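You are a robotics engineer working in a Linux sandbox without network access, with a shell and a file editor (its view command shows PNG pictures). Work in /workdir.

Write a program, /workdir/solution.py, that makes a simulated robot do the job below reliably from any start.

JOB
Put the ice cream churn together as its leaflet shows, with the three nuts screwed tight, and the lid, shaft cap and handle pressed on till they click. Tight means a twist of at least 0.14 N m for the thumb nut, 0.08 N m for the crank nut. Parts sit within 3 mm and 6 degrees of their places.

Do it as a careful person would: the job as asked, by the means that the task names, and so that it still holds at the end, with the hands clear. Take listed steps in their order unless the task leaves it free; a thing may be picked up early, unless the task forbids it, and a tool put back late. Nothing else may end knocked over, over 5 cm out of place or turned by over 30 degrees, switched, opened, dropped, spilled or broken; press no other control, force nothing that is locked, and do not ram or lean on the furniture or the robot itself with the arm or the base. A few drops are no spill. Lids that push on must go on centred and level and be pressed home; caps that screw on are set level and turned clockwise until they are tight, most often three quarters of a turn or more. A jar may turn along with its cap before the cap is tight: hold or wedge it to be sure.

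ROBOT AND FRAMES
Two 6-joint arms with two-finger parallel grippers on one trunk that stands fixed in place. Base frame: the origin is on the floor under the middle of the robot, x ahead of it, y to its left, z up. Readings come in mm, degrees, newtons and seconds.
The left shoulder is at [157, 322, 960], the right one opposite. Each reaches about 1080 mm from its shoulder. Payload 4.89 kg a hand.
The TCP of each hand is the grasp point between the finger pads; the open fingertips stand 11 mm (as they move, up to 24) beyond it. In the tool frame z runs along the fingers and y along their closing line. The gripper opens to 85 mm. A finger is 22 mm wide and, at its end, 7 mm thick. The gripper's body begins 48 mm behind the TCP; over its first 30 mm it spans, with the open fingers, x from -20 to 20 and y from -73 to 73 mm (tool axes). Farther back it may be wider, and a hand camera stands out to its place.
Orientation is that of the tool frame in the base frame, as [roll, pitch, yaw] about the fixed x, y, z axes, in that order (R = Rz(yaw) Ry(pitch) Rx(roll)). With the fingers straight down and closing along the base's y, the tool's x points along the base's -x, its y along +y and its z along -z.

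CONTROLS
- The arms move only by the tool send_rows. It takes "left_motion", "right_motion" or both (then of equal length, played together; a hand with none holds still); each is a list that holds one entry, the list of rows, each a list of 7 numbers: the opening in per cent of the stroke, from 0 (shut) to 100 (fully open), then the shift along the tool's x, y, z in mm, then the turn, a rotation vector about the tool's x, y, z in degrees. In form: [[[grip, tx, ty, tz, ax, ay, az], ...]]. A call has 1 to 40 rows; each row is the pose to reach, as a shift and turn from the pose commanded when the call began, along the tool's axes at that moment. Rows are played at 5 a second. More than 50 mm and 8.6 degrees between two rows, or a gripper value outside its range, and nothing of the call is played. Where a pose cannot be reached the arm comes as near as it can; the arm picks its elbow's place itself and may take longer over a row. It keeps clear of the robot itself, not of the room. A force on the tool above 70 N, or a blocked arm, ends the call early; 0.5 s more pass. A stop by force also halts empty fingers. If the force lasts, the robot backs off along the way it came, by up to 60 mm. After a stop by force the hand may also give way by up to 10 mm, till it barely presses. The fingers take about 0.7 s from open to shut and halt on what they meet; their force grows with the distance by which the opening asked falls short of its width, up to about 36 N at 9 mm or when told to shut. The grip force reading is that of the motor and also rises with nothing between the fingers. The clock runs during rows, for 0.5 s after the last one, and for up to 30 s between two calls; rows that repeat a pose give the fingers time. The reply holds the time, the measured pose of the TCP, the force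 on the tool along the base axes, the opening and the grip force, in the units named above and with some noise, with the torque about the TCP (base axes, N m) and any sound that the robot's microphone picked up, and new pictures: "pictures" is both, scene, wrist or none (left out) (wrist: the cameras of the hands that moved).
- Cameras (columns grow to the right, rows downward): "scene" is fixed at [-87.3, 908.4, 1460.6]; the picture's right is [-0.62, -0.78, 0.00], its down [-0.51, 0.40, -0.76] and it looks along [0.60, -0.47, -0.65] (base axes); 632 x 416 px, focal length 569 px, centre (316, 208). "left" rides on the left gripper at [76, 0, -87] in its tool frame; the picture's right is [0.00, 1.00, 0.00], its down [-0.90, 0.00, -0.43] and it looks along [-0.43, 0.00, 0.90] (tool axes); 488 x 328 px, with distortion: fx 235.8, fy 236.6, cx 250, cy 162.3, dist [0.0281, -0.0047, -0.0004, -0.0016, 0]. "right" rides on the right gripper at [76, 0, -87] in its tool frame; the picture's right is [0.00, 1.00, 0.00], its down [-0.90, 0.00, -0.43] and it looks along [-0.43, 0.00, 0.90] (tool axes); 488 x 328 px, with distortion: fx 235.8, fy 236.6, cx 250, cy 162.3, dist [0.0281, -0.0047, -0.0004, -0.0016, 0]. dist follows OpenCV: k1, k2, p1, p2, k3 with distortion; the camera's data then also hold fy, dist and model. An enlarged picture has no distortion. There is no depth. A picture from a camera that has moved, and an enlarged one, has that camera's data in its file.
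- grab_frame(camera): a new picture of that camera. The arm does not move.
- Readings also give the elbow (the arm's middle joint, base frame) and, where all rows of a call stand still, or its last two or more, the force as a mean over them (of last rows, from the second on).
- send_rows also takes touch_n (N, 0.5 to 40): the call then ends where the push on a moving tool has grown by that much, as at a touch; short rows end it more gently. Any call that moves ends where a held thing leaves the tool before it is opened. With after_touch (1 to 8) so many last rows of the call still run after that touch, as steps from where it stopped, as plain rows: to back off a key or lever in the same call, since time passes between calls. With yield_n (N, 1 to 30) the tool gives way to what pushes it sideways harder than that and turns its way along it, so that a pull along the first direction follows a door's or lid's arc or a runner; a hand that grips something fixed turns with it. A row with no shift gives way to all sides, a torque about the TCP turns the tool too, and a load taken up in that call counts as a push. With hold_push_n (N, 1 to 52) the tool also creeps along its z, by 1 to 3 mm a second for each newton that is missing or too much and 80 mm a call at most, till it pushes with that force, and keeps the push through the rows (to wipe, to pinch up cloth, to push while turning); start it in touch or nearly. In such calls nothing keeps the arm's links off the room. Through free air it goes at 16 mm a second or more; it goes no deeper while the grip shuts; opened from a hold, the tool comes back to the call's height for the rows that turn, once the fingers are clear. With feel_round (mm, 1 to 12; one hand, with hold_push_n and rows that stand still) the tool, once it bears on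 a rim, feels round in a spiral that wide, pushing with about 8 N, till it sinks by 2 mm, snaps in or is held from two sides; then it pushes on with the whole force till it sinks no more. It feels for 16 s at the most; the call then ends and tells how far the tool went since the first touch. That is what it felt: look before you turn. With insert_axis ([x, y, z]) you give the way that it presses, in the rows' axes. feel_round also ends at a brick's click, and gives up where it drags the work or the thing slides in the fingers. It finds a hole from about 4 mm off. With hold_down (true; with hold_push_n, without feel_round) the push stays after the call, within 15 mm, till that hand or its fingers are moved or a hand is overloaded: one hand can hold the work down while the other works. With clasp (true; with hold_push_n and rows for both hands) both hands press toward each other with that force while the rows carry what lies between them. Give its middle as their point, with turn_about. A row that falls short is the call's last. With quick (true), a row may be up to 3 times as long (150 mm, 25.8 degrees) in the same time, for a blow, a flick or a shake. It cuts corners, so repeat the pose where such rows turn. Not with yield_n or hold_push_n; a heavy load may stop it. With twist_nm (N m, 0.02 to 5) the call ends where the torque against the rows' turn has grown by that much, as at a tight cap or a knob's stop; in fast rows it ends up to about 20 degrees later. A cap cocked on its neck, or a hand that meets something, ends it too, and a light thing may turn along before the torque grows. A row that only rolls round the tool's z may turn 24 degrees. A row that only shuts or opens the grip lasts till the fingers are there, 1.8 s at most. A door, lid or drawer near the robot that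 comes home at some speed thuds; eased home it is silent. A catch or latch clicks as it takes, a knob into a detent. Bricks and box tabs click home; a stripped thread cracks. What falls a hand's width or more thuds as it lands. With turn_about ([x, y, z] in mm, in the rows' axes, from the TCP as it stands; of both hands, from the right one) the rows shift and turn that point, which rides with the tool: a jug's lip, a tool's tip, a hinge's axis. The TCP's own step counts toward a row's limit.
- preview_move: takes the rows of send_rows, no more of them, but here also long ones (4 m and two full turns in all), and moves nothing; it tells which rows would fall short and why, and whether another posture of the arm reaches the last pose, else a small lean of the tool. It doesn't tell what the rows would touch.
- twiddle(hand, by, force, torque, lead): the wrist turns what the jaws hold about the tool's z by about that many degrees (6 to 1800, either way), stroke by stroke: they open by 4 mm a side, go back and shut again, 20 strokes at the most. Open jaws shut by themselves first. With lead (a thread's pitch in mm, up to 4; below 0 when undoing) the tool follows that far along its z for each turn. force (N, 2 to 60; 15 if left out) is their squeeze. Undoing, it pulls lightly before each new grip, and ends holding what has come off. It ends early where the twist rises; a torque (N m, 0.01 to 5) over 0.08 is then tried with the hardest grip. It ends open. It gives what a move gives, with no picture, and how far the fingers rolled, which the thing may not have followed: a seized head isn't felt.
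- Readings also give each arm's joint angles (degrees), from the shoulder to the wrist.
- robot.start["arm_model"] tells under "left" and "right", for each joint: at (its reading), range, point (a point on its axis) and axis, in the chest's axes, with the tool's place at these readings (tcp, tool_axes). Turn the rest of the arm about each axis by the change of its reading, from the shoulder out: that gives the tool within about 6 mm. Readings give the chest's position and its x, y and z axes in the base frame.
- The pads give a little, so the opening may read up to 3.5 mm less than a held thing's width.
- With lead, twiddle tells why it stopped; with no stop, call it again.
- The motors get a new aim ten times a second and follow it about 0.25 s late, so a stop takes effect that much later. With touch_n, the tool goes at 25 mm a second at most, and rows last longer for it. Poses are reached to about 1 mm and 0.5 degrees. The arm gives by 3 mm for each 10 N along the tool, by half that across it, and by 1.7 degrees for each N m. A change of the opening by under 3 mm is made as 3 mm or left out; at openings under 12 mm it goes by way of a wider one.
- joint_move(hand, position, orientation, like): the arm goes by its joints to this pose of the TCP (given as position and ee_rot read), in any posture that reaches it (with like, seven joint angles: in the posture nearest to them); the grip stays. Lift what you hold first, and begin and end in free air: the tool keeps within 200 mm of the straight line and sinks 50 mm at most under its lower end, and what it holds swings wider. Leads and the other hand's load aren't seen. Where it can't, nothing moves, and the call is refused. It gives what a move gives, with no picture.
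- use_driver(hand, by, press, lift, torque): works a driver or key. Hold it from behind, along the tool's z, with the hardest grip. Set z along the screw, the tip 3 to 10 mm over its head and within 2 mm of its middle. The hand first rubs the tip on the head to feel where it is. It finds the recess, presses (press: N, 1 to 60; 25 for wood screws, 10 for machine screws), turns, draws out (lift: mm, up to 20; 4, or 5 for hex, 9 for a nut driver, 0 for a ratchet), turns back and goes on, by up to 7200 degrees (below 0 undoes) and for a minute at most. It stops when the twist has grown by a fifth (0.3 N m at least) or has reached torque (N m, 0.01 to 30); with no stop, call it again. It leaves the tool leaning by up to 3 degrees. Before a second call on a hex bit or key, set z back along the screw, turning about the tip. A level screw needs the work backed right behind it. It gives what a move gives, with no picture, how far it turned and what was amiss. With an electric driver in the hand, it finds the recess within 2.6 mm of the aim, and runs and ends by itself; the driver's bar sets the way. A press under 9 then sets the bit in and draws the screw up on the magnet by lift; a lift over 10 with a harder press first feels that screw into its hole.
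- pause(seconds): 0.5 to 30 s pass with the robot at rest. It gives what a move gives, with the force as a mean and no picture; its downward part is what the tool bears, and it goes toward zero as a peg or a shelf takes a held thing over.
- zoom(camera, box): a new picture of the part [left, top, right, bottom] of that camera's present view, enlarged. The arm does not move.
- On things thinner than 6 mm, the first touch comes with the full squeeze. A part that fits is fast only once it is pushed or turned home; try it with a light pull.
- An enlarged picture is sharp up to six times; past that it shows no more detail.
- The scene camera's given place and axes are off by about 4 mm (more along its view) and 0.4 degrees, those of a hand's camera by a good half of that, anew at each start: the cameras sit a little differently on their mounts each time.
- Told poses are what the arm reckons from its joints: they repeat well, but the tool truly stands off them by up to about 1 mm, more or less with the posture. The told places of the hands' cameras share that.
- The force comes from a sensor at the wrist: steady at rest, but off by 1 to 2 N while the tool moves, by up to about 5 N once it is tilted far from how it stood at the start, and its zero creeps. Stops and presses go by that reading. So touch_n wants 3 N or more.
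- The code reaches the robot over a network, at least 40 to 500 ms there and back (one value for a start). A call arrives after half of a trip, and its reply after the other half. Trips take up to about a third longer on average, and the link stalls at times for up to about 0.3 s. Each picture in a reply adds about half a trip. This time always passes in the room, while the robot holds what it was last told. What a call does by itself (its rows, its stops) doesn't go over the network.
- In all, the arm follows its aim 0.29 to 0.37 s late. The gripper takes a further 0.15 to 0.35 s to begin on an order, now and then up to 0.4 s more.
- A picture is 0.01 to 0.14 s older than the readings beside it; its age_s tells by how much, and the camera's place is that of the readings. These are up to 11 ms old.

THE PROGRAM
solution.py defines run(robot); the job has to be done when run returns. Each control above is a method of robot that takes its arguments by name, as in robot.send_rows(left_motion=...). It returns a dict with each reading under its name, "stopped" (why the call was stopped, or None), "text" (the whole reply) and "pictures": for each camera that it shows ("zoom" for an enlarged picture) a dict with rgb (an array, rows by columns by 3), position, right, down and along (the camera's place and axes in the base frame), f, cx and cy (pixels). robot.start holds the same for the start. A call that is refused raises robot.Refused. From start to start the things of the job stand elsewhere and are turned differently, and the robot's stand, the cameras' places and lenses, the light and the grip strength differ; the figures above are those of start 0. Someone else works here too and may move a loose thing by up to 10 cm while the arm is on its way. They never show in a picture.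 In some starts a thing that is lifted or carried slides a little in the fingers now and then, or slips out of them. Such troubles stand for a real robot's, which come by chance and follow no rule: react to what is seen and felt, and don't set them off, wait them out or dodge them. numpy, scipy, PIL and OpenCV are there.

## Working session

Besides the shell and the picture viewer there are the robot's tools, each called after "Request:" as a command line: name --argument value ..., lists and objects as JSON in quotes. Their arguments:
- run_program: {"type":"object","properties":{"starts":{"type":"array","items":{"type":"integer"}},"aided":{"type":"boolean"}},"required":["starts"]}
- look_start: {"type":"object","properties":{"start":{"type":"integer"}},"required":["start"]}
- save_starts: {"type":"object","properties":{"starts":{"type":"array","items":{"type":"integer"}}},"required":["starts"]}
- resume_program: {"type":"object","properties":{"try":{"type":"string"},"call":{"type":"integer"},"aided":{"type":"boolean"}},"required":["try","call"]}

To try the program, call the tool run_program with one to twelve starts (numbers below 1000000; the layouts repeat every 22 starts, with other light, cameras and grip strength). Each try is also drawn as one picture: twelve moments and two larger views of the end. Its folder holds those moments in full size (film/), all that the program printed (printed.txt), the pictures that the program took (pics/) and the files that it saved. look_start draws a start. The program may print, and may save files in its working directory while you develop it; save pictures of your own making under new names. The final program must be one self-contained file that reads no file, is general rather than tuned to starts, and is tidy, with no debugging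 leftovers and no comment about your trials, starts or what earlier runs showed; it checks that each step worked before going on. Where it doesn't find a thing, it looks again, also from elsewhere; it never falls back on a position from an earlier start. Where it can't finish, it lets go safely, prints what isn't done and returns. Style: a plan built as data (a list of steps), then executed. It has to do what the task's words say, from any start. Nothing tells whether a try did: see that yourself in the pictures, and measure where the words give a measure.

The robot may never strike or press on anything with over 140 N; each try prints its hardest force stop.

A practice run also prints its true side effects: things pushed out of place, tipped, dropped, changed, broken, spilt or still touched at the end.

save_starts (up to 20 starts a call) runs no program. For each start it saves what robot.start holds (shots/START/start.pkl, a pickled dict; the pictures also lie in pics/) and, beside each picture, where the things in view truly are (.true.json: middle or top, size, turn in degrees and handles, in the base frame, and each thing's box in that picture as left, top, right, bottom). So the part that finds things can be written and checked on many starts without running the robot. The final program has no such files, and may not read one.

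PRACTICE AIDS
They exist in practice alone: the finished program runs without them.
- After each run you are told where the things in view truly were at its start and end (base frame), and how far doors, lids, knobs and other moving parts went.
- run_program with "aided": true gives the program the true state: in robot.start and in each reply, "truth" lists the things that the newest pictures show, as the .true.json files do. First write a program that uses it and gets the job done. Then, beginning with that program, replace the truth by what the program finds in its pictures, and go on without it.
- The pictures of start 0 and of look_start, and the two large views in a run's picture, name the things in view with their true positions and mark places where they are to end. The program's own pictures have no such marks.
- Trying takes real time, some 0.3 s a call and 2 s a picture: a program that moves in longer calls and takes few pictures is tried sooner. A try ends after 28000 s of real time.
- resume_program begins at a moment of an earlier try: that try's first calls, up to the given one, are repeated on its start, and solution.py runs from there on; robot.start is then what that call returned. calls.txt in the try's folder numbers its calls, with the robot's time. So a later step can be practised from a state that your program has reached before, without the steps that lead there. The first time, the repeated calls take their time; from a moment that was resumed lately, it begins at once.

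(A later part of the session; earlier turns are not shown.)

```bash
cd /workdir; cat dev/vis.py
```

```text
"""Assembles the ice cream churn: finds each part with the hand camera, takes it, seats it and checks it."""
from functools import cached_property, partial
from typing import NamedTuple

import cv2
import numpy as np
from scipy.ndimage import gaussian_filter
from scipy.spatial.transform import Rotation

UP = np.array([0.0, 0.0, 1.0])


def turn(axis, degrees):
    return Rotation.from_euler(axis, degrees, degrees=True).as_matrix()


def rotvec(matrix):
    return Rotation.from_matrix(matrix).as_rotvec(degrees=True)


def from_rotvec(degrees):
    return Rotation.from_rotvec(degrees, degrees=True).as_matrix()


def heading(degrees):
    return np.array([np.cos(np.radians(degrees)), np.sin(np.radians(degrees)), 0.0])


def bearing(vector):
    return float(np.degrees(np.arctan2(vector[1], vector[0])))


def wrap(degrees, period=360.0):
    return (degrees + period / 2) % period - period / 2


def unit(vector):
    return vector / np.maximum(np.linalg.norm(vector, axis=-1, keepdims=True), 1e-9)


class Pose:
    """A rigid placement: position p (mm) and axes R."""

    def __init__(self, p=(0, 0, 0), R=None):
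        self.p = np.array(p, float)
        self.R = np.eye(3) if R is None else np.array(R, float)

    def __matmul__(self, other):
        return Pose(self.p + self.R @ other.p, self.R @ other.R)

    def __call__(self, points):
        return np.asarray(points, float) @ self.R.T + self.p

    def inv(self):
        return Pose(-self.R.T @ self.p, self.R.T)

    def shifted(self, shift):
        return Pose(self.p + shift, self.R)

    @property
    def yaw(self):
        return bearing(self.R[:, 0])

    @property
    def tilt(self):
        return float(np.degrees(np.arccos(np.clip(self.R[2, 2], -1, 1))))


def upright(p, yaw=0.0):
    return Pose(p, turn("z", yaw))


def swung(pose, centre, degrees):
    """The pose turned about the vertical through centre."""
    return upright(centre, degrees) @ Pose(-np.asarray(centre)) @ pose


def blend(a, b, share):
    return Pose(a.p + (b.p - a.p) * share, from_rotvec(rotvec(b.R @ a.R.T) * share) @ a.R)


def apart(a, b):
    """The distance in mm and the angle in degrees between two poses."""
    return np.linalg.norm(a.p - b.p), np.linalg.norm(rotvec(a.R @ b.R.T))


def level(vector):
    return np.array([vector[0], vector[1], 0.0])


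def first_or_best(options, merit, enough):
    """The first option whose merit is enough, or else the best one; and its merit."""
    best = (None, -np.inf)
    for option in options:
        best = max(best, (option, merit(option)), key=lambda pair: pair[1])
        if best[1] >= enough:
            break
    return best


def ball(centre, radius):
    return np.asarray(centre) + radius * np.vstack([np.eye(3), -np.eye(3)])


# ---------------------------------------------------------------- shapes

class Solid:
    """A cone frustum (outline None) or tapered prism along z; a hole if hollow."""

    def __init__(self, z0, z1, r0, r1=None, outline=None, at=(0, 0), hollow=False):
        self.z0, self.z1, self.r0, self.r1 = z0, z1, r0, r0 if r1 is None else r1
        self.at, self.hollow, self.outline = np.array(at, float), hollow, outline
        self.reach = max(self.r0, self.r1)
        if outline is not None:
            angles = np.arctan2(outline[:, 1], outline[:, 0])
            self.outline, self.angles = outline[np.argsort(angles)], np.sort(angles)
            sides = np.roll(self.outline, -1, 0) - self.outline
            self.normals = unit(np.c_[sides[:, 1], -sides[:, 0]])
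            self.offsets = (self.normals * self.outline).sum(1)
            self.reach *= np.linalg.norm(outline, axis=1).max()

    def holds(self, points, margin):
        """Which points lie deeper than margin inside."""
        x, y, z = points[:, 0] - self.at[0], points[:, 1] - self.at[1], points[:, 2]
        reach = self.reach - margin
        inside = (z > self.z0 + margin) & (z < self.z1 - margin) & (x * x + y * y < reach * reach)
        near = np.flatnonzero(inside)
        x, y = x[near], y[near]
        size = self.r0 + (self.r1 - self.r0) * (z[near] - self.z0) / (self.z1 - self.z0)
        if self.outline is None:
            inside[near] = np.hypot(x, y) < size - margin
        else:
            side = np.searchsorted(self.angles, np.arctan2(y, x)) - 1
            out = self.normals[side, 0] * x + self.normals[side, 1] * y
            inside[near] = out < self.offsets[side] * size - margin
        return inside

    def corners(self):
        """Points whose convex hull is close to the solid's."""
        ring = self.outline if self.outline is not None else np.array([heading(a)[:2] for a in range(0, 360, 20)])
        return np.vstack([np.c_[self.at + ring * r, np.full(len(ring), z)]
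                          for z, r in ((self.z0, self.r0), (self.z1, self.r1))])

    def edges(self, eye, pitch):
        """Points and tangents on the edges and on the outline as seen from eye."""
        centre = np.append(self.at, 0.0)
        lines, points, tangents = [], [], []
        if self.outline is None:
            for z, r in ((self.z0, self.r0), (self.z1, self.r1)):
                a = np.linspace(0, 2 * np.pi, max(12, int(2 * np.pi * r / pitch)), endpoint=False)
                points.append(centre + np.c_[r * np.cos(a), r * np.sin(a), np.full(len(a), z)])
                tangents.append(np.c_[-np.sin(a), np.cos(a), np.zeros(len(a))])
            to_eye = eye - centre
            slope = (self.r1 - self.r0) / (self.z1 - self.z0)
            cosine = (self.r0 + slope * (to_eye[2] - self.z0)) / max(np.hypot(*to_eye[:2]), 1e-6)
            if abs(cosine) < 0.98 and not self.hollow:
                for sign in (-1, 1):
                    out = heading(bearing(to_eye) + sign * np.degrees(np.arccos(cosine)))
                    lines.append((out * self.r0 + UP * self.z0, out * self.r1 + UP * self.z1))
        else:
            low, high = (np.c_[self.outline * r, np.full(len(self.outline), z)]
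                         for z, r in ((self.z0, self.r0), (self.z1, self.r1)))
            lines = [*zip(low, np.roll(low, -1, 0)), *zip(high, np.roll(high, -1, 0)), *zip(low, high)]
        for a, b in lines:
            length = np.linalg.norm(b - a)
            count = int(length / pitch + 0.5)
            if count:
                points.append(centre + a + np.outer((np.arange(count) + 0.5) / count, b - a))
                tangents.append(np.tile((b - a) / length, (count, 1)))
        return points, tangents


def hexagon(phase=0.0):
    """Corners of a hexagon that is 1 across its flats."""
    return np.array([heading(phase + 60 * k)[:2] for k in range(6)]) / np.sqrt(3)


def block(x0, x1, half_y, z0, z1, yaw=0.0):
    half_x, spin = (x1 - x0) / 2, turn("z", yaw)[:2, :2]
    corners = np.array([[1, 1], [-1, 1], [-1, -1], [1, -1]]) * [half_x, half_y]
    return Solid(z0, z1, 1.0, outline=corners @ spin.T, at=spin @ [x0 + half_x, 0])


def cogs(count, flank):
    """Outline of a gear from its tooth flank, given as (radius, half width) pairs."""
    tooth = np.array([(r, -w) for r, w in flank] + [(r, w) for r, w in flank[::-1]])
    return np.vstack([tooth @ turn("z", 360 * k / count)[:2, :2].T for k in range(count)])


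def lathe(*profile, at=(0, 0)):
    """Frusta through the (height, radius) pairs."""
    return [Solid(z0, z1, r0, r1, at=at) for (z0, r0), (z1, r1) in zip(profile, profile[1:]) if z1 > z0]


class Shape:
    """Solids and holes, applied in their order. period is the turn about z that repeats it."""

    def __init__(self, solids, period=0.0):
        self.solids, self.period = solids, period
        self.hulls = [solid.corners() for solid in solids if not solid.hollow]
        self.corners = np.vstack(self.hulls)
        self.height = self.corners[:, 2].max()
        self.centre = (self.corners.min(0) + self.corners.max(0)) / 2 * [period == 360, period == 360, 1]
        self.size = np.linalg.norm(self.corners - self.centre, axis=1).max()

    def holds(self, points, margin=0.15):
        inside = np.zeros(len(points), bool)
        for solid in self.solids:
            if solid.hollow:
                inside &= ~solid.holds(points, -margin)
            else:
                inside |= solid.holds(points, margin) | (
                    solid.holds(points + UP * 2 * margin, margin) & self.under(solid, points, margin))
        return inside

    @cached_property
    def bulk(self):
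        """Evenly spread points of its material."""
        pitch = self.size / 25
        axes = [np.arange(low + pitch / 2, high, pitch) for low, high in zip(self.corners.min(0), self.corners.max(0))]
        grid = np.stack(np.meshgrid(*axes), -1).reshape(-1, 3)
        return grid[self.holds(grid)]

    @cached_property
    def balls(self):
        """Balls without size that stand for it in checks for room."""
        points = np.vstack([self.corners[::len(self.corners) // 150 + 1], self.bulk[::len(self.bulk) // 80 + 1]])
        return np.c_[points, np.zeros(len(points))]

    def under(self, solid, points, margin):
        return points[:, 2] > solid.z0 - margin * (1 if solid.z0 > 0 else -1)

    def hides(self, points, eye):
        """Which points this shape covers from eye (all in the shape's frame)."""
        rays = unit(eye - points)
        middle = ((self.centre - points) * rays).sum(1)
        miss = ((self.centre - points) ** 2).sum(1) - middle ** 2
        half = np.sqrt(np.maximum(self.size ** 2 - miss, 0))
        near, far = np.maximum(middle - half, 0.5), middle + half
        hidden = np.zeros(len(points), bool)
        crossing = np.flatnonzero(far > near)
        if len(crossing):
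            steps = np.linspace(0, 1, 60) ** 1.3
            reach = near[crossing, None] + (far - near)[crossing, None] * steps
            probes = points[crossing, None] + rays[crossing, None] * reach[..., None]
            hidden[crossing] = self.holds(probes.reshape(-1, 3)).reshape(reach.shape).any(1)
        return hidden

    def edges(self, eye, pitch):
        found = [solid.edges(eye, pitch) for solid in self.solids]
        points = np.vstack([p for part, _ in found for p in part])
        tangents = np.vstack([t for _, part in found for t in part])
        _, keep = np.unique(np.round(points * 4), axis=0, return_index=True)
        points, tangents = points[keep], tangents[keep]
        seen = self.holds(points, -0.3) & ~self.hides(points, eye)
        return points[seen], tangents[seen]


# ---------------------------------------------------------------- pictures

class View:
    """A picture without distortion and the camera that took it."""

    def __init__(self, picture, mount=None):
        self.rgb = np.asarray(picture["rgb"])
        self.f, self.centre = picture["f"], np.array([picture["cx"], picture["cy"]]) - 0.5
        axes = np.array([picture["right"], picture["down"], picture["along"]]).T
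        self.told = Pose(picture["position"], Rotation.from_matrix(axes).as_matrix())
        self.camera = self.told @ (mount or Pose())
        self.height, self.width = self.rgb.shape[:2]
        self.tone = np.log(cv2.GaussianBlur(self.rgb.astype(np.float32), (0, 0), 0.9) + 14)
        self.blockers = []
        self.maps = {}

    def project(self, points):
        local = (points - self.camera.p) @ self.camera.R
        return self.centre + self.f * local[..., :2] / np.maximum(local[..., 2:], 1.0)

    def ray(self, pixels):
        flat = (np.asarray(pixels, float) - self.centre) / self.f
        return unit(np.concatenate([flat, np.ones_like(flat[..., :1])], -1) @ self.camera.R.T)

    def scale(self, point):
        """mm per pixel at a point."""
        return max((point - self.camera.p) @ self.camera.R[:, 2], 1.0) / self.f

    def within(self, pixels, border=2):
        return ((pixels >= border) & (pixels <= np.array([self.width, self.height]) - 1 - border)).all(-1)

    def sample(self, image, pixels):
        pixels = pixels.astype(np.float32)
        return cv2.remap(image, pixels[..., 0], pixels[..., 1], cv2.INTER_LINEAR, borderMode=cv2.BORDER_REPLICATE)

    def outline(self, shape, pose, spacing, others=()):
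        """The shape's edge points in sight (base frame), their pixels and their pixel normals."""
        eye = self.camera.p
        points, tangents = shape.edges(pose.inv()(eye), spacing * self.scale(pose(shape.centre)))
        points, tangents = pose(points), tangents @ pose.R.T
        pixels = self.project(points)
        along = self.project(points + tangents * 0.1) - pixels
        keep = self.within(pixels) & (np.linalg.norm(along, axis=1) * self.scale(pose.p) > 0.03)
        for other, place in (*self.blockers, *others):
            back = place.inv()
            keep[keep] = ~other.hides(back(points[keep]), back(eye))
        along = unit(along[keep])
        return points[keep], pixels[keep], np.c_[-along[:, 1], along[:, 0]]

    def cover(self, shape, pose):
        """A mask of the pixels that the shape covers."""
        mask = np.zeros((self.height, self.width), np.uint8)
        for hull in shape.hulls:
            pixels = np.clip(self.project(pose(hull)), -2000, 2000)
            cv2.fillConvexPoly(mask, cv2.convexHull(np.rint(pixels * 8).astype(np.int32)), 1, shift=3)
        return mask

    def edge_offsets(self, pixels, normals, span):
        """For each point the offset along its normal of the likeliest edge, and that edge's strength."""
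        steps = np.arange(-span - 2, span + 3.0)
        line = pixels[:, None] + normals[:, None] * steps[None, :, None]
        beside = normals[:, None, ::-1] * [1.5, -1.5]
        tone = sum(self.sample(self.tone, line + k * beside) for k in (-1, 0, 1)) / 3
        slope = np.linalg.norm(tone[:, 2:] - tone[:, :-2], axis=2)
        before, here, after = slope[:, :-2], slope[:, 1:-1], slope[:, 2:]
        peaks = np.where((here >= before) & (here > after), here / (here + EDGE), 0)
        best = np.argmax(peaks * np.exp(-(steps[2:-2] / span) ** 2), axis=1)
        rows = np.arange(len(best))
        a, b, c = before[rows, best], here[rows, best], after[rows, best]
        offsets = steps[2:-2][best] + np.clip(0.5 * (a - c) / np.minimum(a - 2 * b + c, -1e-6), -1, 1)
        return offsets, np.clip(2.5 * peaks[rows, best] - 0.6, 0, 1)

    def edge_maps(self, blur):
        """Edge strength for 8 directions of the normal, spread by blur pixels."""
        if blur not in self.maps:
            gx, gy = (cv2.Sobel(self.tone, cv2.CV_32F, *order, scale=0.25) for order in ((1, 0), (0, 1)))
            xx, xy, yy = (gx * gx).sum(2), (gx * gy).sum(2), (gy * gy).sum(2)
            full = np.sqrt(xx + yy) + 1e-6
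            crisp = np.maximum(full - 0.8 * cv2.GaussianBlur(full, (0, 0), 3), 0)
            strength = np.clip(2.5 * crisp / (crisp + 0.5 * EDGE) - 0.6, 0, 1)
            disc = cv2.getStructuringElement(cv2.MORPH_ELLIPSE, (2 * blur + 1, 2 * blur + 1))
            maps = []
            for angle in np.arange(8) * np.pi / 8:
                c, s = np.cos(angle), np.sin(angle)
                share = (xx * c * c + 2 * xy * c * s + yy * s * s) / full ** 2
                wide = cv2.dilate((strength * share ** 4).astype(np.float32), disc)
                maps.append(cv2.GaussianBlur(wide, (0, 0), 0.5 * blur + 0.3))
            maps = np.array(maps)
            self.maps[blur] = maps - 0.5 * maps.mean(0)
        return self.maps[blur]

    def edge_match(self, pixels, normals, blur):
        """How strong an edge with the given normal lies within blur of each pixel."""
        bins = np.round(np.arctan2(normals[:, 1], normals[:, 0]) * 8 / np.pi).astype(int) % 8
        spots = np.clip(np.rint(pixels).astype(int), 0, [self.width - 1, self.height - 1])
        return self.edge_maps(blur)[bins, spots[..., 1], spots[..., 0]]


EDGE = 0.12


def edge_terms(view, shape, pose, outline, span):
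    """Weighted normal equations of one view: rows for the shape's pose and for the camera's."""
    points = pose(outline[0])
    pixels, normals = view.project(points), outline[1]
    offsets, strength = view.edge_offsets(pixels, normals, span)
    local = (points - view.camera.p) @ view.camera.R
    slope = np.c_[normals, -(normals * local[:, :2]).sum(1) / local[:, 2]] * view.f / local[:, 2:]
    world = slope @ view.camera.R.T
    by_pose = np.c_[world, np.radians(np.cross(points - pose.p, world))]
    by_camera = -np.c_[slope, np.radians(np.cross(local, slope))]
    weights = strength / (1 + (offsets / (0.3 * span + 0.2)) ** 2) ** 2
    return by_pose, by_camera, offsets, weights, strength


def local_outline(view, shape, pose, others=(), spacing=5):
    points, _, normals = view.outline(shape, pose, spacing, others)
    return pose.inv()(points), normals


def nudged(pose, step):
    return Pose(pose.p + step[:3], from_rotvec(step[3:]) @ pose.R)


def fit(shape, pose, views, spread, others=(), spans=(6, 4, 2), axes=np.eye(3), prior=None):
    """Draw the shape onto the edges in the views. spread: how far it may go (3 mm, 3 degrees) along axes.

    Returns the pose and the share of its edges that the pictures confirm."""
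    prior = prior or pose
    both = np.kron(np.eye(2), axes)
    stiffness = both @ np.diag(1 / np.square(np.array(spread, float))) @ both.T
    quality = 0.0
    for span in spans:
        outlines = [(view, local_outline(view, shape, pose, others)) for view in views]
        outlines = [(view, outline) for view, outline in outlines if len(outline[0]) > 8]
        if not outlines:
            return pose, 0.0
        for _ in range(4):
            hessian = stiffness.copy()
            gradient = stiffness @ np.r_[prior.p - pose.p, rotvec(prior.R @ pose.R.T)]
            matches = []
            for view, outline in outlines:
                rows, _, offsets, weights, strength = edge_terms(view, shape, pose, outline, span)
                hessian += (rows.T * weights) @ rows * 0.25
                gradient += (rows.T * weights) @ offsets * 0.25
                matches.append(strength * (np.abs(offsets) < 1.3))
            pose = nudged(pose, np.linalg.solve(hessian, gradient))
            quality = float(np.concatenate(matches).mean())
    return pose, quality


def search(shape, poses, views, shifts, step, others=()):
    """The best of the poses under any of the shifts, by how many edges it meets."""
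    best = (-1.0, poses[0])
    for pose in poses:
        total, count = np.zeros(len(shifts)), 0
        for view in views:
            scale = view.scale(pose(shape.centre))
            blur = int(np.clip(round(0.5 * step / scale), 1, 6))
            points, _, normals = view.outline(shape, pose, max(3, shape.size / scale / 12), others)
            if len(points) < 6:
                continue
            total += view.edge_match(view.project(points[None] + shifts[:, None]), normals, blur).sum(1)
            count += len(points)
        if count and total.max() / count > best[0]:
            best = (total.max() / count, pose.shifted(shifts[np.argmax(total)]))
    return best[1], best[0]


def best_turn(shape, pose, views, limit, others=()):
    """The pose turned about its own axis, by up to limit degrees, so that the edges that show the turn are met best."""
    def score(angle):
        turned, total, count = pose @ Pose(R=turn("z", angle)), 0.0, 20
        for view in views:
            points, pixels, normals = view.outline(shape, turned, 4, others)
            motion = view.project(points + 0.01 * np.cross(turned.R[:, 2], points - turned.p)) - pixels
            telling = np.abs((unit(motion) * normals).sum(1)) > 0.4
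            total += view.edge_match(pixels[telling], normals[telling], 2).sum()
            count += telling.sum()
        return total / count
    step = min(2.5, np.degrees(1.4 / np.linalg.norm(shape.corners[:, :2], axis=1).max()))
    return pose @ Pose(R=turn("z", max(sorted(np.arange(-(limit // step), limit // step + 1) * step, key=abs), key=score)))


def disc_of(radius, step, axes=np.eye(3)):
    line = np.arange(-int(radius / step), int(radius / step) + 1) * step
    grid = np.array([(x, y) for x in line for y in line if np.hypot(x, y) <= radius])
    return grid @ axes[:, :2].T


def calibrate(shape, pose, views):
    """How the camera sits on its mount, from views of one upright thing. Returns the mount and the thing's pose."""
    mount, start, shifts = Pose(), pose, []
    for view in views:
        view.camera = view.told
        seen, _ = search(shape, [pose], [view], disc_of(10, 1), 1.5)
        shifts.append(pose.p - fit(shape, seen, [view], (5, 5, 3, 0.01, 0.01, 3))[0].p)
    shifts = np.array(shifts)
    stiffness = 1 / np.square(np.r_[2.5, 2.5, 2.5, 0.3, 0.3, 0.3, 9, 9, 0.1, 0.01, 0.01, 5, np.full(shifts.size, 0.15)])
    for span in (4, 4, 3, 3, 2, 2):
        hessian = np.diag(stiffness)
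        gradient = -stiffness * np.r_[mount.p, rotvec(mount.R), pose.p - start.p, rotvec(pose.R @ start.R.T), shifts.ravel()]
        for k, view in enumerate(views):
            view.camera = (view.told @ mount).shifted(shifts[k])
            by_pose, by_camera, offsets, weights, _ = edge_terms(view, shape, pose, local_outline(view, shape, pose), span)
            rows, own = np.c_[by_camera, by_pose, -by_pose[:, :3]], np.r_[0:12, 12 + 3 * k:15 + 3 * k]
            hessian[np.ix_(own, own)] += (rows.T * weights) @ rows * 0.25
            gradient[own] += (rows.T * weights) @ offsets * 0.25
        step = np.linalg.solve(hessian, gradient)
        mount, pose = mount @ Pose(step[:3], from_rotvec(step[3:6])), nudged(pose, step[6:12])
        shifts = shifts + step[12:].reshape(-1, 3)
    for view in views:
        view.camera = view.told @ mount
    return mount, pose, float(np.abs(shifts).max())
```

```bash
cd /workdir; cat dev/parts.py
```

```text
# ---------------------------------------------------------------- the parts

def tub_shape():
    posts = [solid for x in (-76, 76)
             for solid in lathe((88, 7.9), (138, 7.9), (138, 3.9), (158.5, 3.9), (160, 2.9), at=(x, 0))]
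    lugs = [block(60, 84, 9, 72.5, 88, yaw) for yaw in (0, 180)]
    return Shape([Solid(0, 99.8, 57.6, 62.8), Solid(12, 99.8, 50.8, 54.8, hollow=True), Solid(12, 21.5, 42.2),
                  Solid(12, 21.5, 38.5, hollow=True), *posts, *lugs], 180)


def dasher_shape():
    bars = ((26.1, 31.7, 0, 88), (4, 26.1, 1, 8), (4, 26.1, 40.6, 48), (4, 26.1, 80.6, 88))
    return Shape([Solid(0, 132, 5.05), Solid(132, 147.6, 8.6, outline=hexagon()),
                  Solid(147.6, 149.2, 8.6, 6.2, outline=hexagon()),
                  *[block(x0, x1, 2.05, z0, z1, yaw) for yaw in (0, 120, 240) for x0, x1, z0, z1 in bars]], 120)


def bridge_shape():
    holes = [Solid(0, 9.4, r, at=(x, 0), hollow=True) for x, r in ((-76, 4.5), (0, 5.5), (76, 4.5))]
    pin = lathe((9.4, 4.45), (50.1, 4.45), (50.1, 2.75), (58.1, 2.75), (59.5, 1.9), at=(35, 0))
    return Shape([block(-89, 89, 17.05, 0, 9.4), *holes, *pin], 360)


def small_gear_shape():
    return Shape([Solid(0, 9.9, 1, outline=cogs(10, [(9.55, 2.25), (12.65, 1.55), (14.7, 0.7)])),
                  Solid(9.9, 25.9, 9.45), Solid(25.9, 38.3, 15, outline=hexagon()),
                  Solid(38.3, 39.9, 15, 12.45, outline=hexagon()), Solid(0, 39.9, 4.75, hollow=True)], 180)


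def crank_shape():
    return Shape([Solid(0, 13.9, 14), block(11.5, 60, 6.9, 0, 8), Solid(0, 13.9, 15.6, outline=hexagon(30), hollow=True),
                  *lathe((0, 9.9), (8.7, 9.9), (8.7, 4), (25.9, 4), (26.8, 3), at=(66, 0))], 360)


SHAPES = {
    "tub": tub_shape(),
    "canister": Shape([Solid(0, 107.8, 35.9), Solid(4, 107.8, 32.9, hollow=True)]),
    "dasher": dasher_shape(),
    "lid": Shape([*lathe((0, 39.85), (10.6, 39.85), (10.6, 12.9), (22.7, 12.9)), Solid(0, 22.7, 5.6, hollow=True)]),
    "bridge": bridge_shape(),
    "thumb nut": Shape([Solid(0, 13.8, 10.27), Solid(0, 13.8, 4.35, hollow=True)]),
    "large gear": Shape([Solid(0, 9.9, 1, outline=cogs(18, [(19.6, 2.25), (22.45, 1.65), (24.7, 0.7)])),
                         Solid(0, 9.9, 9, outline=hexagon(30), hollow=True)], 60),
    "shaft cap": Shape(lathe((0, 9.96), (10.6, 9.96), (13.75, 7.03))),
    "small gear": small_gear_shape(),
    "crank": crank_shape(),
    "crank nut": Shape(lathe((0, 10.93), (10.9, 10.93), (15.9, 5.92))),
    "handle": Shape([*lathe((0, 9.95), (19.9, 13), (29.9, 13), (36.8, 7.92)), Solid(0, 18, 4.2, hollow=True)]),
}

BRIDGED_TUB = Shape([*SHAPES["tub"].solids, block(-89, 89, 17.05, 138, 147.4)], 180)

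# Tint against the table's (see hues), and the range of brightness against the surroundings.
STEEL = (-0.11, -0.01)
LOOKS = {
    "tub": ((-0.44, -0.26), (-3, 1)), "bridge": ((-1.0, -0.01), (-3, 1)), "lid": ((0.33, 0.5), (-3, 1)),
    "large gear": ((-0.29, -0.7), (-1, 1)), "small gear": ((0.49, -0.4), (-3, 1)), "handle": ((-0.35, -0.31), (-1, 1)),
    "thumb nut": ((-0.27, -0.46), (-3, 1)), "canister": (STEEL, (-3, 1)), "dasher": (STEEL, (-0.5, 2)),
    "shaft cap": ((-0.09, 0.035), (-3, -0.3)), "crank": (STEEL, (-0.6, 2)), "crank nut": (STEEL, (-0.35, 2)),
}

# The ways that a part can rest on the table, the usual one first, as (tilt, turn about its own axis).
RESTS = {
    "tub": [(0, 0)], "canister": [(0, 0), (90, 0), (180, 0)], "dasher": [(0, 0), (90, 180)],
    "lid": [(0, 0), (180, 0)], "bridge": [(0, 0), (90, 90), (90, -90), (107, 90), (107, -90)],
    "thumb nut": [(0, 0), (90, 0)], "large gear": [(0, 0), (90, 10)], "shaft cap": [(0, 0), (90, 0), (180, 0)],
    "small gear": [(0, 0), (102, 18), (102, 90), (180, 0)], "crank": [(0, 0), (169, 0), (98, 90), (98, -90)],
    "crank nut": [(0, 0), (90, 0), (180, 0), (135, 0)], "handle": [(81.3, 0), (0, 0), (180, 0)],
}


ALL_ROUND = tuple(range(0, 360, 15))


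class Grip(NamedTuple):
    """Where the fingers close on a part."""
    height: float  # of the middle of the contact, over the part's foot
    depth: float  # how far the fingertips pass that middle
    width: float
    lines: tuple = ALL_ROUND  # the bearings of the closing line in the part's frame
    along: float = 0.0  # from the part's axis, along its x
    aside: float = 0.0  # from the part's axis, along the closing line
    shy: float = 0.0  # across the closing line, away from the part's x


# The first grip of a part serves to mount it, the others to move it or to set it upright.
GRIPS = {
    "tub": [Grip(92, 8, 8, (60, 90, 120, 240, 270, 300), aside=58.5), *[Grip(108, 5, 15.8, (90, 270), x) for x in (-76, 76)]],
    "canister": [Grip(99, 9, 71.8), Grip(54, 9, 71.8), Grip(9, 9, 71.8)],
    "dasher": [Grip(122, 10, 10), Grip(108, 6, 10)],
    "lid": [Grip(18, 5.5, 25.8), Grip(5.3, 4, 79.7)],
    "bridge": [Grip(6, 4, 34, (90, 270)), Grip(36, 5, 8.9, along=35)],
    "thumb nut": [Grip(10, 3.5, 20.5), Grip(7, 5, 20.5)],
    "large gear": [Grip(6, 4, 48.7, tuple(range(10, 360, 20)))],
    "shaft cap": [Grip(7, 4.5, 19.9)],
    "small gear": [Grip(32, 5, 15, tuple(range(30, 360, 60))), Grip(22, 5, 18.9)],
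    "crank": [Grip(8, 5.5, 26, (60, 120, 240, 300), shy=5), Grip(4.4, 3, 13.8, (90, 270), 32), Grip(20, 4, 8, along=66)],
    "crank nut": [Grip(7, 4, 21.9)],
    "handle": [Grip(25, 8, 26)],
}


class Part:
    """One thing of the kit: its model and what is known of its place."""

    def __init__(self, name):
        self.name, self.kind = name, name.replace("first ", "").replace("second ", "")
        self.shape, self.grips, (self.tint, self.shade) = SHAPES[self.kind], GRIPS[self.kind], LOOKS[self.kind]
        self.grip = self.grips[0]
        self.rests = [self.resting(turn("y", tilt) @ turn("z", spin)) for tilt, spin in RESTS[self.kind]]
        self.pose, self.mounted = None, False
        self.astray = True  # whether it has to be looked for

    def resting(self, R):
        """The pose with these axes that stands on the origin, centred."""
        corners = self.shape.corners @ R.T
        middle = (corners.min(0) + corners.max(0)) / 2
        return Pose([-middle[0], -middle[1], -corners[:, 2].min()], R)

    @property
    def middle(self):
        return self.pose(self.shape.centre)
```

```bash
cd /workdir; cat dev/find.py
```

```text
# ---------------------------------------------------------------- finding things

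TABLE_Z = 740.0
TABLE = Shape([block(-300, 300, 380, 0, 18)], 180)
LEAFLET = Shape([block(0, 3, 210, 0, 304)], 360)
LEAFLET_ON_TABLE = Pose([90, 0, 0], turn("y", 30))


def plain_view(picture, mount=None):
    """A View of any picture, with the lens's distortion taken out."""
    if "dist" in picture:
        lens = np.array([[picture["f"], 0, picture["cx"] - 0.5], [0, picture["fy"], picture["cy"] - 0.5], [0, 0, 1]])
        ideal = lens.copy()
        ideal[1, 1] = picture["f"]
        picture = dict(picture, rgb=cv2.undistort(np.asarray(picture["rgb"]), lens, np.array(picture["dist"]), None, ideal))
    return View(picture, mount)


def hues(tone):
    """Green over red, blue over green and brightness, all as logarithms."""
    return tone[..., 1] - tone[..., 0], tone[..., 2] - tone[..., 1], tone.mean(-1)


def find_table(views):
    """The table top's pose: its middle, with x pointing away from the robot."""
    step = 8.0
    x, y = np.meshgrid(np.arange(-200, 1700, step), np.arange(-1200, 1500, step), indexing="ij")
    grid = np.stack([x, y, np.full_like(x, TABLE_Z)], -1)
    votes = np.zeros(x.shape, np.float32)
    for view in views:
        pixels = view.project(grid)
        green, blue, light = hues(view.sample(view.tone, pixels))
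        top = (green > 0.03) & (green - blue > 0.07) & (green < 0.42) & (blue < 0.09) & (light > 4.4)
        wood = (green < -0.17) & (blue < -0.2) & (light > 4.0)
        votes += view.within(pixels) * (top - 0.7 * wood)
    best = (-np.inf, None)
    middle = ((votes.shape[1] - 1) / 2, (votes.shape[0] - 1) / 2)
    for yaw in np.arange(-90, 90, 1.5):
        spin = cv2.getRotationMatrix2D(middle, -yaw, 1.0)
        sums = cv2.boxFilter(cv2.warpAffine(votes, spin, votes.shape[::-1]), -1, (95, 75))
        if sums.max() > best[0]:
            row, column = np.unravel_index(sums.argmax(), sums.shape)
            column, row = cv2.invertAffineTransform(spin) @ [column, row, 1]
            best = (sums.max(), upright([x[0, 0] + row * step, y[0, 0] + column * step, TABLE_Z], yaw))
    return best[1]


def table_hue(views, table):
    """The hues of the bare table top."""
    front = table(np.array([[(x, y, 0.0) for x in range(-280, 60, 12)] for y in range(-360, 361, 12)]))
    found = [np.stack(hues(view.sample(view.tone, pixels)), -1)[view.within(pixels)]
             for view in views for pixels in [view.project(front)]]
    return np.median(np.vstack(found), 0)


def likeness(view, tint, hue):
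    """For each pixel, from 0 to 1, how well it has this tint against the table's hue."""
    if tint not in view.maps:
        green, blue, _ = hues(view.tone)
        green, blue, strength = green - hue[0], blue - hue[1], np.hypot(*tint)
        share = (green * tint[0] + blue * tint[1]) / strength ** 2
        aside = (green * tint[1] - blue * tint[0]) / strength
        near = np.exp(-0.5 * (aside / (0.03 + 0.12 * strength * np.abs(share))) ** 2)
        view.maps[tint] = (np.interp(share, (0.3, 0.65, 1.7, 2.4), (0, 1, 1, 0)) * near).astype(np.float32)
    return view.maps[tint]


def hidden_by(view, things):
    """A mask of the pixels that the things or the view's blockers cover."""
    mask = np.zeros((view.height, view.width), np.uint8)
    for shape, pose in (*view.blockers, *things):
        mask |= view.cover(shape, pose)
    return cv2.dilate(mask, np.ones((5, 5), np.uint8))


def hidden_from(eye, point, things):
    return any(shape.hides(pose.inv()(point[None]), pose.inv()(eye))[0] for shape, pose in things)


def best_views(views, point, others, count):
    """The views that show the point, the sharpest first, from different places where there is a choice."""
    ranked = []
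    for view in views:
        if view.within(view.project(point), 12) and not hidden_from(view.camera.p, point, (*view.blockers, *others)):
            ranked.append((view.scale(point) * (1.5 - 0.5 * view.within(view.project(point), 50)), view))
    ranked = [view for _, view in sorted(ranked, key=lambda pair: pair[0])]
    twins = [sum(np.linalg.norm(view.camera.p - other.camera.p) < 20 for other in ranked[:k])
             for k, view in enumerate(ranked)]
    return [ranked[k] for k in np.argsort(twins, kind="stable")[:count]]


def colour_match(part, pose, views, hue, others):
    """How well the part's tint fills its outline in the views and stays inside it, from 0 to 1."""
    inner, outer, shades = [], [], []
    for view in views:
        cover, free = view.cover(part.shape, pose), hidden_by(view, others) == 0
        band = 2 * int(np.clip(5 / view.scale(pose.p), 3, 20)) + 1
        inside = (cover > 0) & free
        around = (cv2.dilate(cover, np.ones((band, band), np.uint8)) > cv2.dilate(cover, np.ones((3, 3)))) & free
        if inside.sum() > 20 and around.sum() > 20:
            like, light = likeness(view, part.tint, hue), view.tone.mean(-1)
            inner.append(like[inside].mean())
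            outer.append(like[around].mean())
            shades.append(light[inside].mean() - np.median(light[around]))
    if not inner:
        return 0.0
    fitting = part.shade[0] < np.mean(shades) < part.shade[1]
    return float(np.clip(1.5 * (np.mean(inner) - np.mean(outer)), 0, 1)) * (1.0 if fitting else 0.5)


def candidates(part, rest, views, table, hue, others, count):
    """Places on the table where the views show a spot of the part's tint. The first of the others is the leaflet."""
    corners, step = rest(part.shape.corners), 3.0
    extent = np.ptp(corners, axis=0)
    x, y = np.meshgrid(np.arange(-305, 305, step), np.arange(-385, 385, step), indexing="ij")
    grid = table(np.stack([x, y, np.full_like(x, min(corners[:, 2].min() + 0.5 * extent[2], corners[:, 2].mean()))], -1))
    votes, seen = np.zeros(x.shape, np.float32), np.full(x.shape, 0.7, np.float32)
    for view in views:
        pixels, free = view.project(grid), 1 - hidden_by(view, others).astype(np.float32)
        if part.tint[0] < 0 and part.tint[1] < -0.1:  # the wooden floor has such a tint too
            free *= view.cover(TABLE, table.shifted(-18 * UP))
        usable = view.within(pixels) * view.sample(free, pixels)
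        votes += usable * view.sample(likeness(view, part.tint, hue), pixels)
        seen += usable
    blur = 0.3 * np.sqrt(extent[0] * extent[1]) / step
    votes = cv2.GaussianBlur(votes / seen, (0, 0), blur) - 0.8 * cv2.GaussianBlur(votes / seen, (0, 0), 3 * blur)
    leaflet = table.inv()(others[0][1].p)
    votes[(x > leaflet[0]) & (np.abs(y - leaflet[1]) < 210)] = 0
    places, least = [], max(0.04, 0.25 * votes.max())
    while len(places) < count and votes.max() > least:
        peak = np.unravel_index(votes.argmax(), votes.shape)
        places.append(table([x[peak], y[peak], 0]))
        votes[np.hypot(x - x[peak], y - y[peak]) < 8 + 0.5 * extent[:2].max()] = 0
    return places


def turns_of(part, rest, step):
    """The yaws to try for a part that rests this way, so that its far end moves by about step mm."""
    period = part.shape.period if abs(rest.R[2, 2]) > 0.999 else 360
    reach = np.linalg.norm(rest(part.shape.corners)[:, :2], axis=1).max()
    return np.linspace(0, period, max(1, int(np.radians(period) * reach / step + 0.5)), endpoint=False)


def examine(part, rest, place, views, hue, others, riders):
    """The part's best pose near a place on the table, and a score from 0 to 1. riders: things in the part's frame."""
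    shape = part.shape
    views = best_views(views, place + UP * rest(shape.centre)[2], others, 3)
    if not views:
        return None, 0.0
    step = float(np.clip(shape.size / 14, 2, 5))
    poses = [upright(place, yaw) @ rest for yaw in turns_of(part, rest, 2 * step)]
    pose, _ = search(shape, poses, views[:2], disc_of(6 + 0.3 * shape.size, step), 1.5 * step)
    others = others + [(rider, pose @ seat) for rider, seat in riders]
    pose, quality = fit(shape, pose, views, (9, 9, 2, 0.01, 0.01, 9 if len(poses) > 1 else 0.01), others, (5, 3))
    return pose, np.sqrt(quality * colour_match(part, pose, views, hue, others))


def find_part(part, views, table, hue, others, riders):
    """The likeliest pose in the views of a part in its usual rest, and its score. riders: what is mounted on it."""
    best, seats = (None, 0.0), [part.pose.inv() @ rider.pose for rider in riders]
    beacons = [(rider, seat) for rider, seat in zip(riders, seats) if rider.kind in ("lid", "bridge")]
    riders = [(rider.shape, seat) for rider, seat in zip(riders, seats)]
    for beacon, seat in (*beacons, (part, part.rests[0])):
        for place in candidates(beacon, seat, views, table, hue, others, 6 if beacon is part else 1):
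            best = max(best, examine(part, part.rests[0], place, views, hue, others, riders), key=lambda found: found[1])
            if best[1] > 0.8:
                return best
    return best


def guesses(part, views, table, hue, others):
    """Poses of the part on the table, resting in any of its ways, the likeliest first."""
    found = [examine(part, rest, place, views, hue, others, ())
             for rest in part.rests for place in candidates(part, rest, views, table, hue, others, 4)]
    return [pose for pose, score in sorted(found, key=lambda pair: -pair[1]) if score > 0.3]


def perches(part, tub, views, hue, others, count):
    """Points in and on the tub where the views show the part's tint."""
    step, alike = 4.0, [(shape, pose) for shape, pose in others if shape is part.shape]
    grid = tub(np.stack(np.meshgrid(*[np.arange(-110, 111, step)] * 2, np.arange(14, 220, step)), -1))
    rows, votes, seen = grid.reshape(len(grid), -1, 3), 0.0, 0.7
    for view in views:
        pixels, free = view.project(rows), 1 - hidden_by(view, alike).astype(np.float32)
        usable = view.within(pixels) * view.sample(free, pixels)
        votes, seen = votes + usable * view.sample(likeness(view, part.tint, hue), pixels), seen + usable
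    votes, points = gaussian_filter((votes / seen).reshape(grid.shape[:3]), 0.4 * part.shape.size / step), []
    while len(points) < count and votes.max() > 0.03:
        points.append(grid[np.unravel_index(votes.argmax(), votes.shape)])
        votes[np.linalg.norm(grid - points[-1], axis=-1) < 8 + part.shape.size] = 0
    return points


def all_attitudes(shape, step):
    """Axes for the shape in every direction, about step degrees apart."""
    spins = np.arange(0, shape.period, step * shape.size / np.linalg.norm(shape.corners[:, :2], axis=1).max())
    return [turn("z", yaw) @ turn("y", tilt) @ turn("z", spin) for tilt in np.linspace(0, 180, int(180 / step) + 1)
            for yaw in np.linspace(0, 360, int(360 * np.sin(np.radians(tilt)) / step) + 1, endpoint=False)
            for spin in (spins if len(spins) else [0])]


def attitude(part, middle, views, hue, others):
    """The pose of a part that lies anyhow with its middle near a point, from close views; and its score."""
    shape, best = part.shape, (None, 0.0)
    step = float(np.clip(shape.size / 12, 1.5, 5))
    disc = disc_of(4 + 0.25 * shape.size, step)
    lying = [upright([*middle[:2], TABLE_Z], yaw) @ rest for rest in part.rests for yaw in turns_of(part, rest, 1.5 * step)
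             if abs(TABLE_Z + rest(shape.centre)[2] - middle[2]) < 6 + 0.5 * shape.size]
    leaning = (Pose(middle - R @ shape.centre, R) for R in all_attitudes(shape, 18))
    for poses, shifts in ((lying, disc), (leaning, np.vstack([disc + UP * step * k for k in range(-3, 4)]))):
        found = sorted((search(shape, [pose], views, shifts, 1.5 * step) for pose in poses), key=lambda pair: -pair[1])
        for pose, _ in found[:12]:
            pose, quality = fit(shape, pose, views, (6, 6, 6, 8, 8, 8), others, (12, 8, 5, 3, 2))
            score = quality * (0.7 + 0.3 * colour_match(part, pose, views, hue, others))
            note("   attitude", quality, score, pose(shape.centre), pose.tilt)  #DBG
            if pose(shape.corners)[:, 2].min() > TABLE_Z - 3:
                best = max(best, (pose, score), key=lambda pair: pair[1])
        if best[1] > 0.65:
            break
    return best


def find_leaflet(views, table):
    poses = [table @ upright([0, 0, 0], yaw) @ LEAFLET_ON_TABLE for yaw in (-3, -1.5, 0, 1.5, 3)]
    shifts = np.array([(x, y, 0.0) for x in range(-45, 46, 3) for y in range(-90, 91, 3)]) @ table.R.T
    pose, _ = search(LEAFLET, poses, views, shifts, 4)
    return fit(LEAFLET, pose, views, (9, 9, 0.1, 0.01, 0.01, 2))
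```

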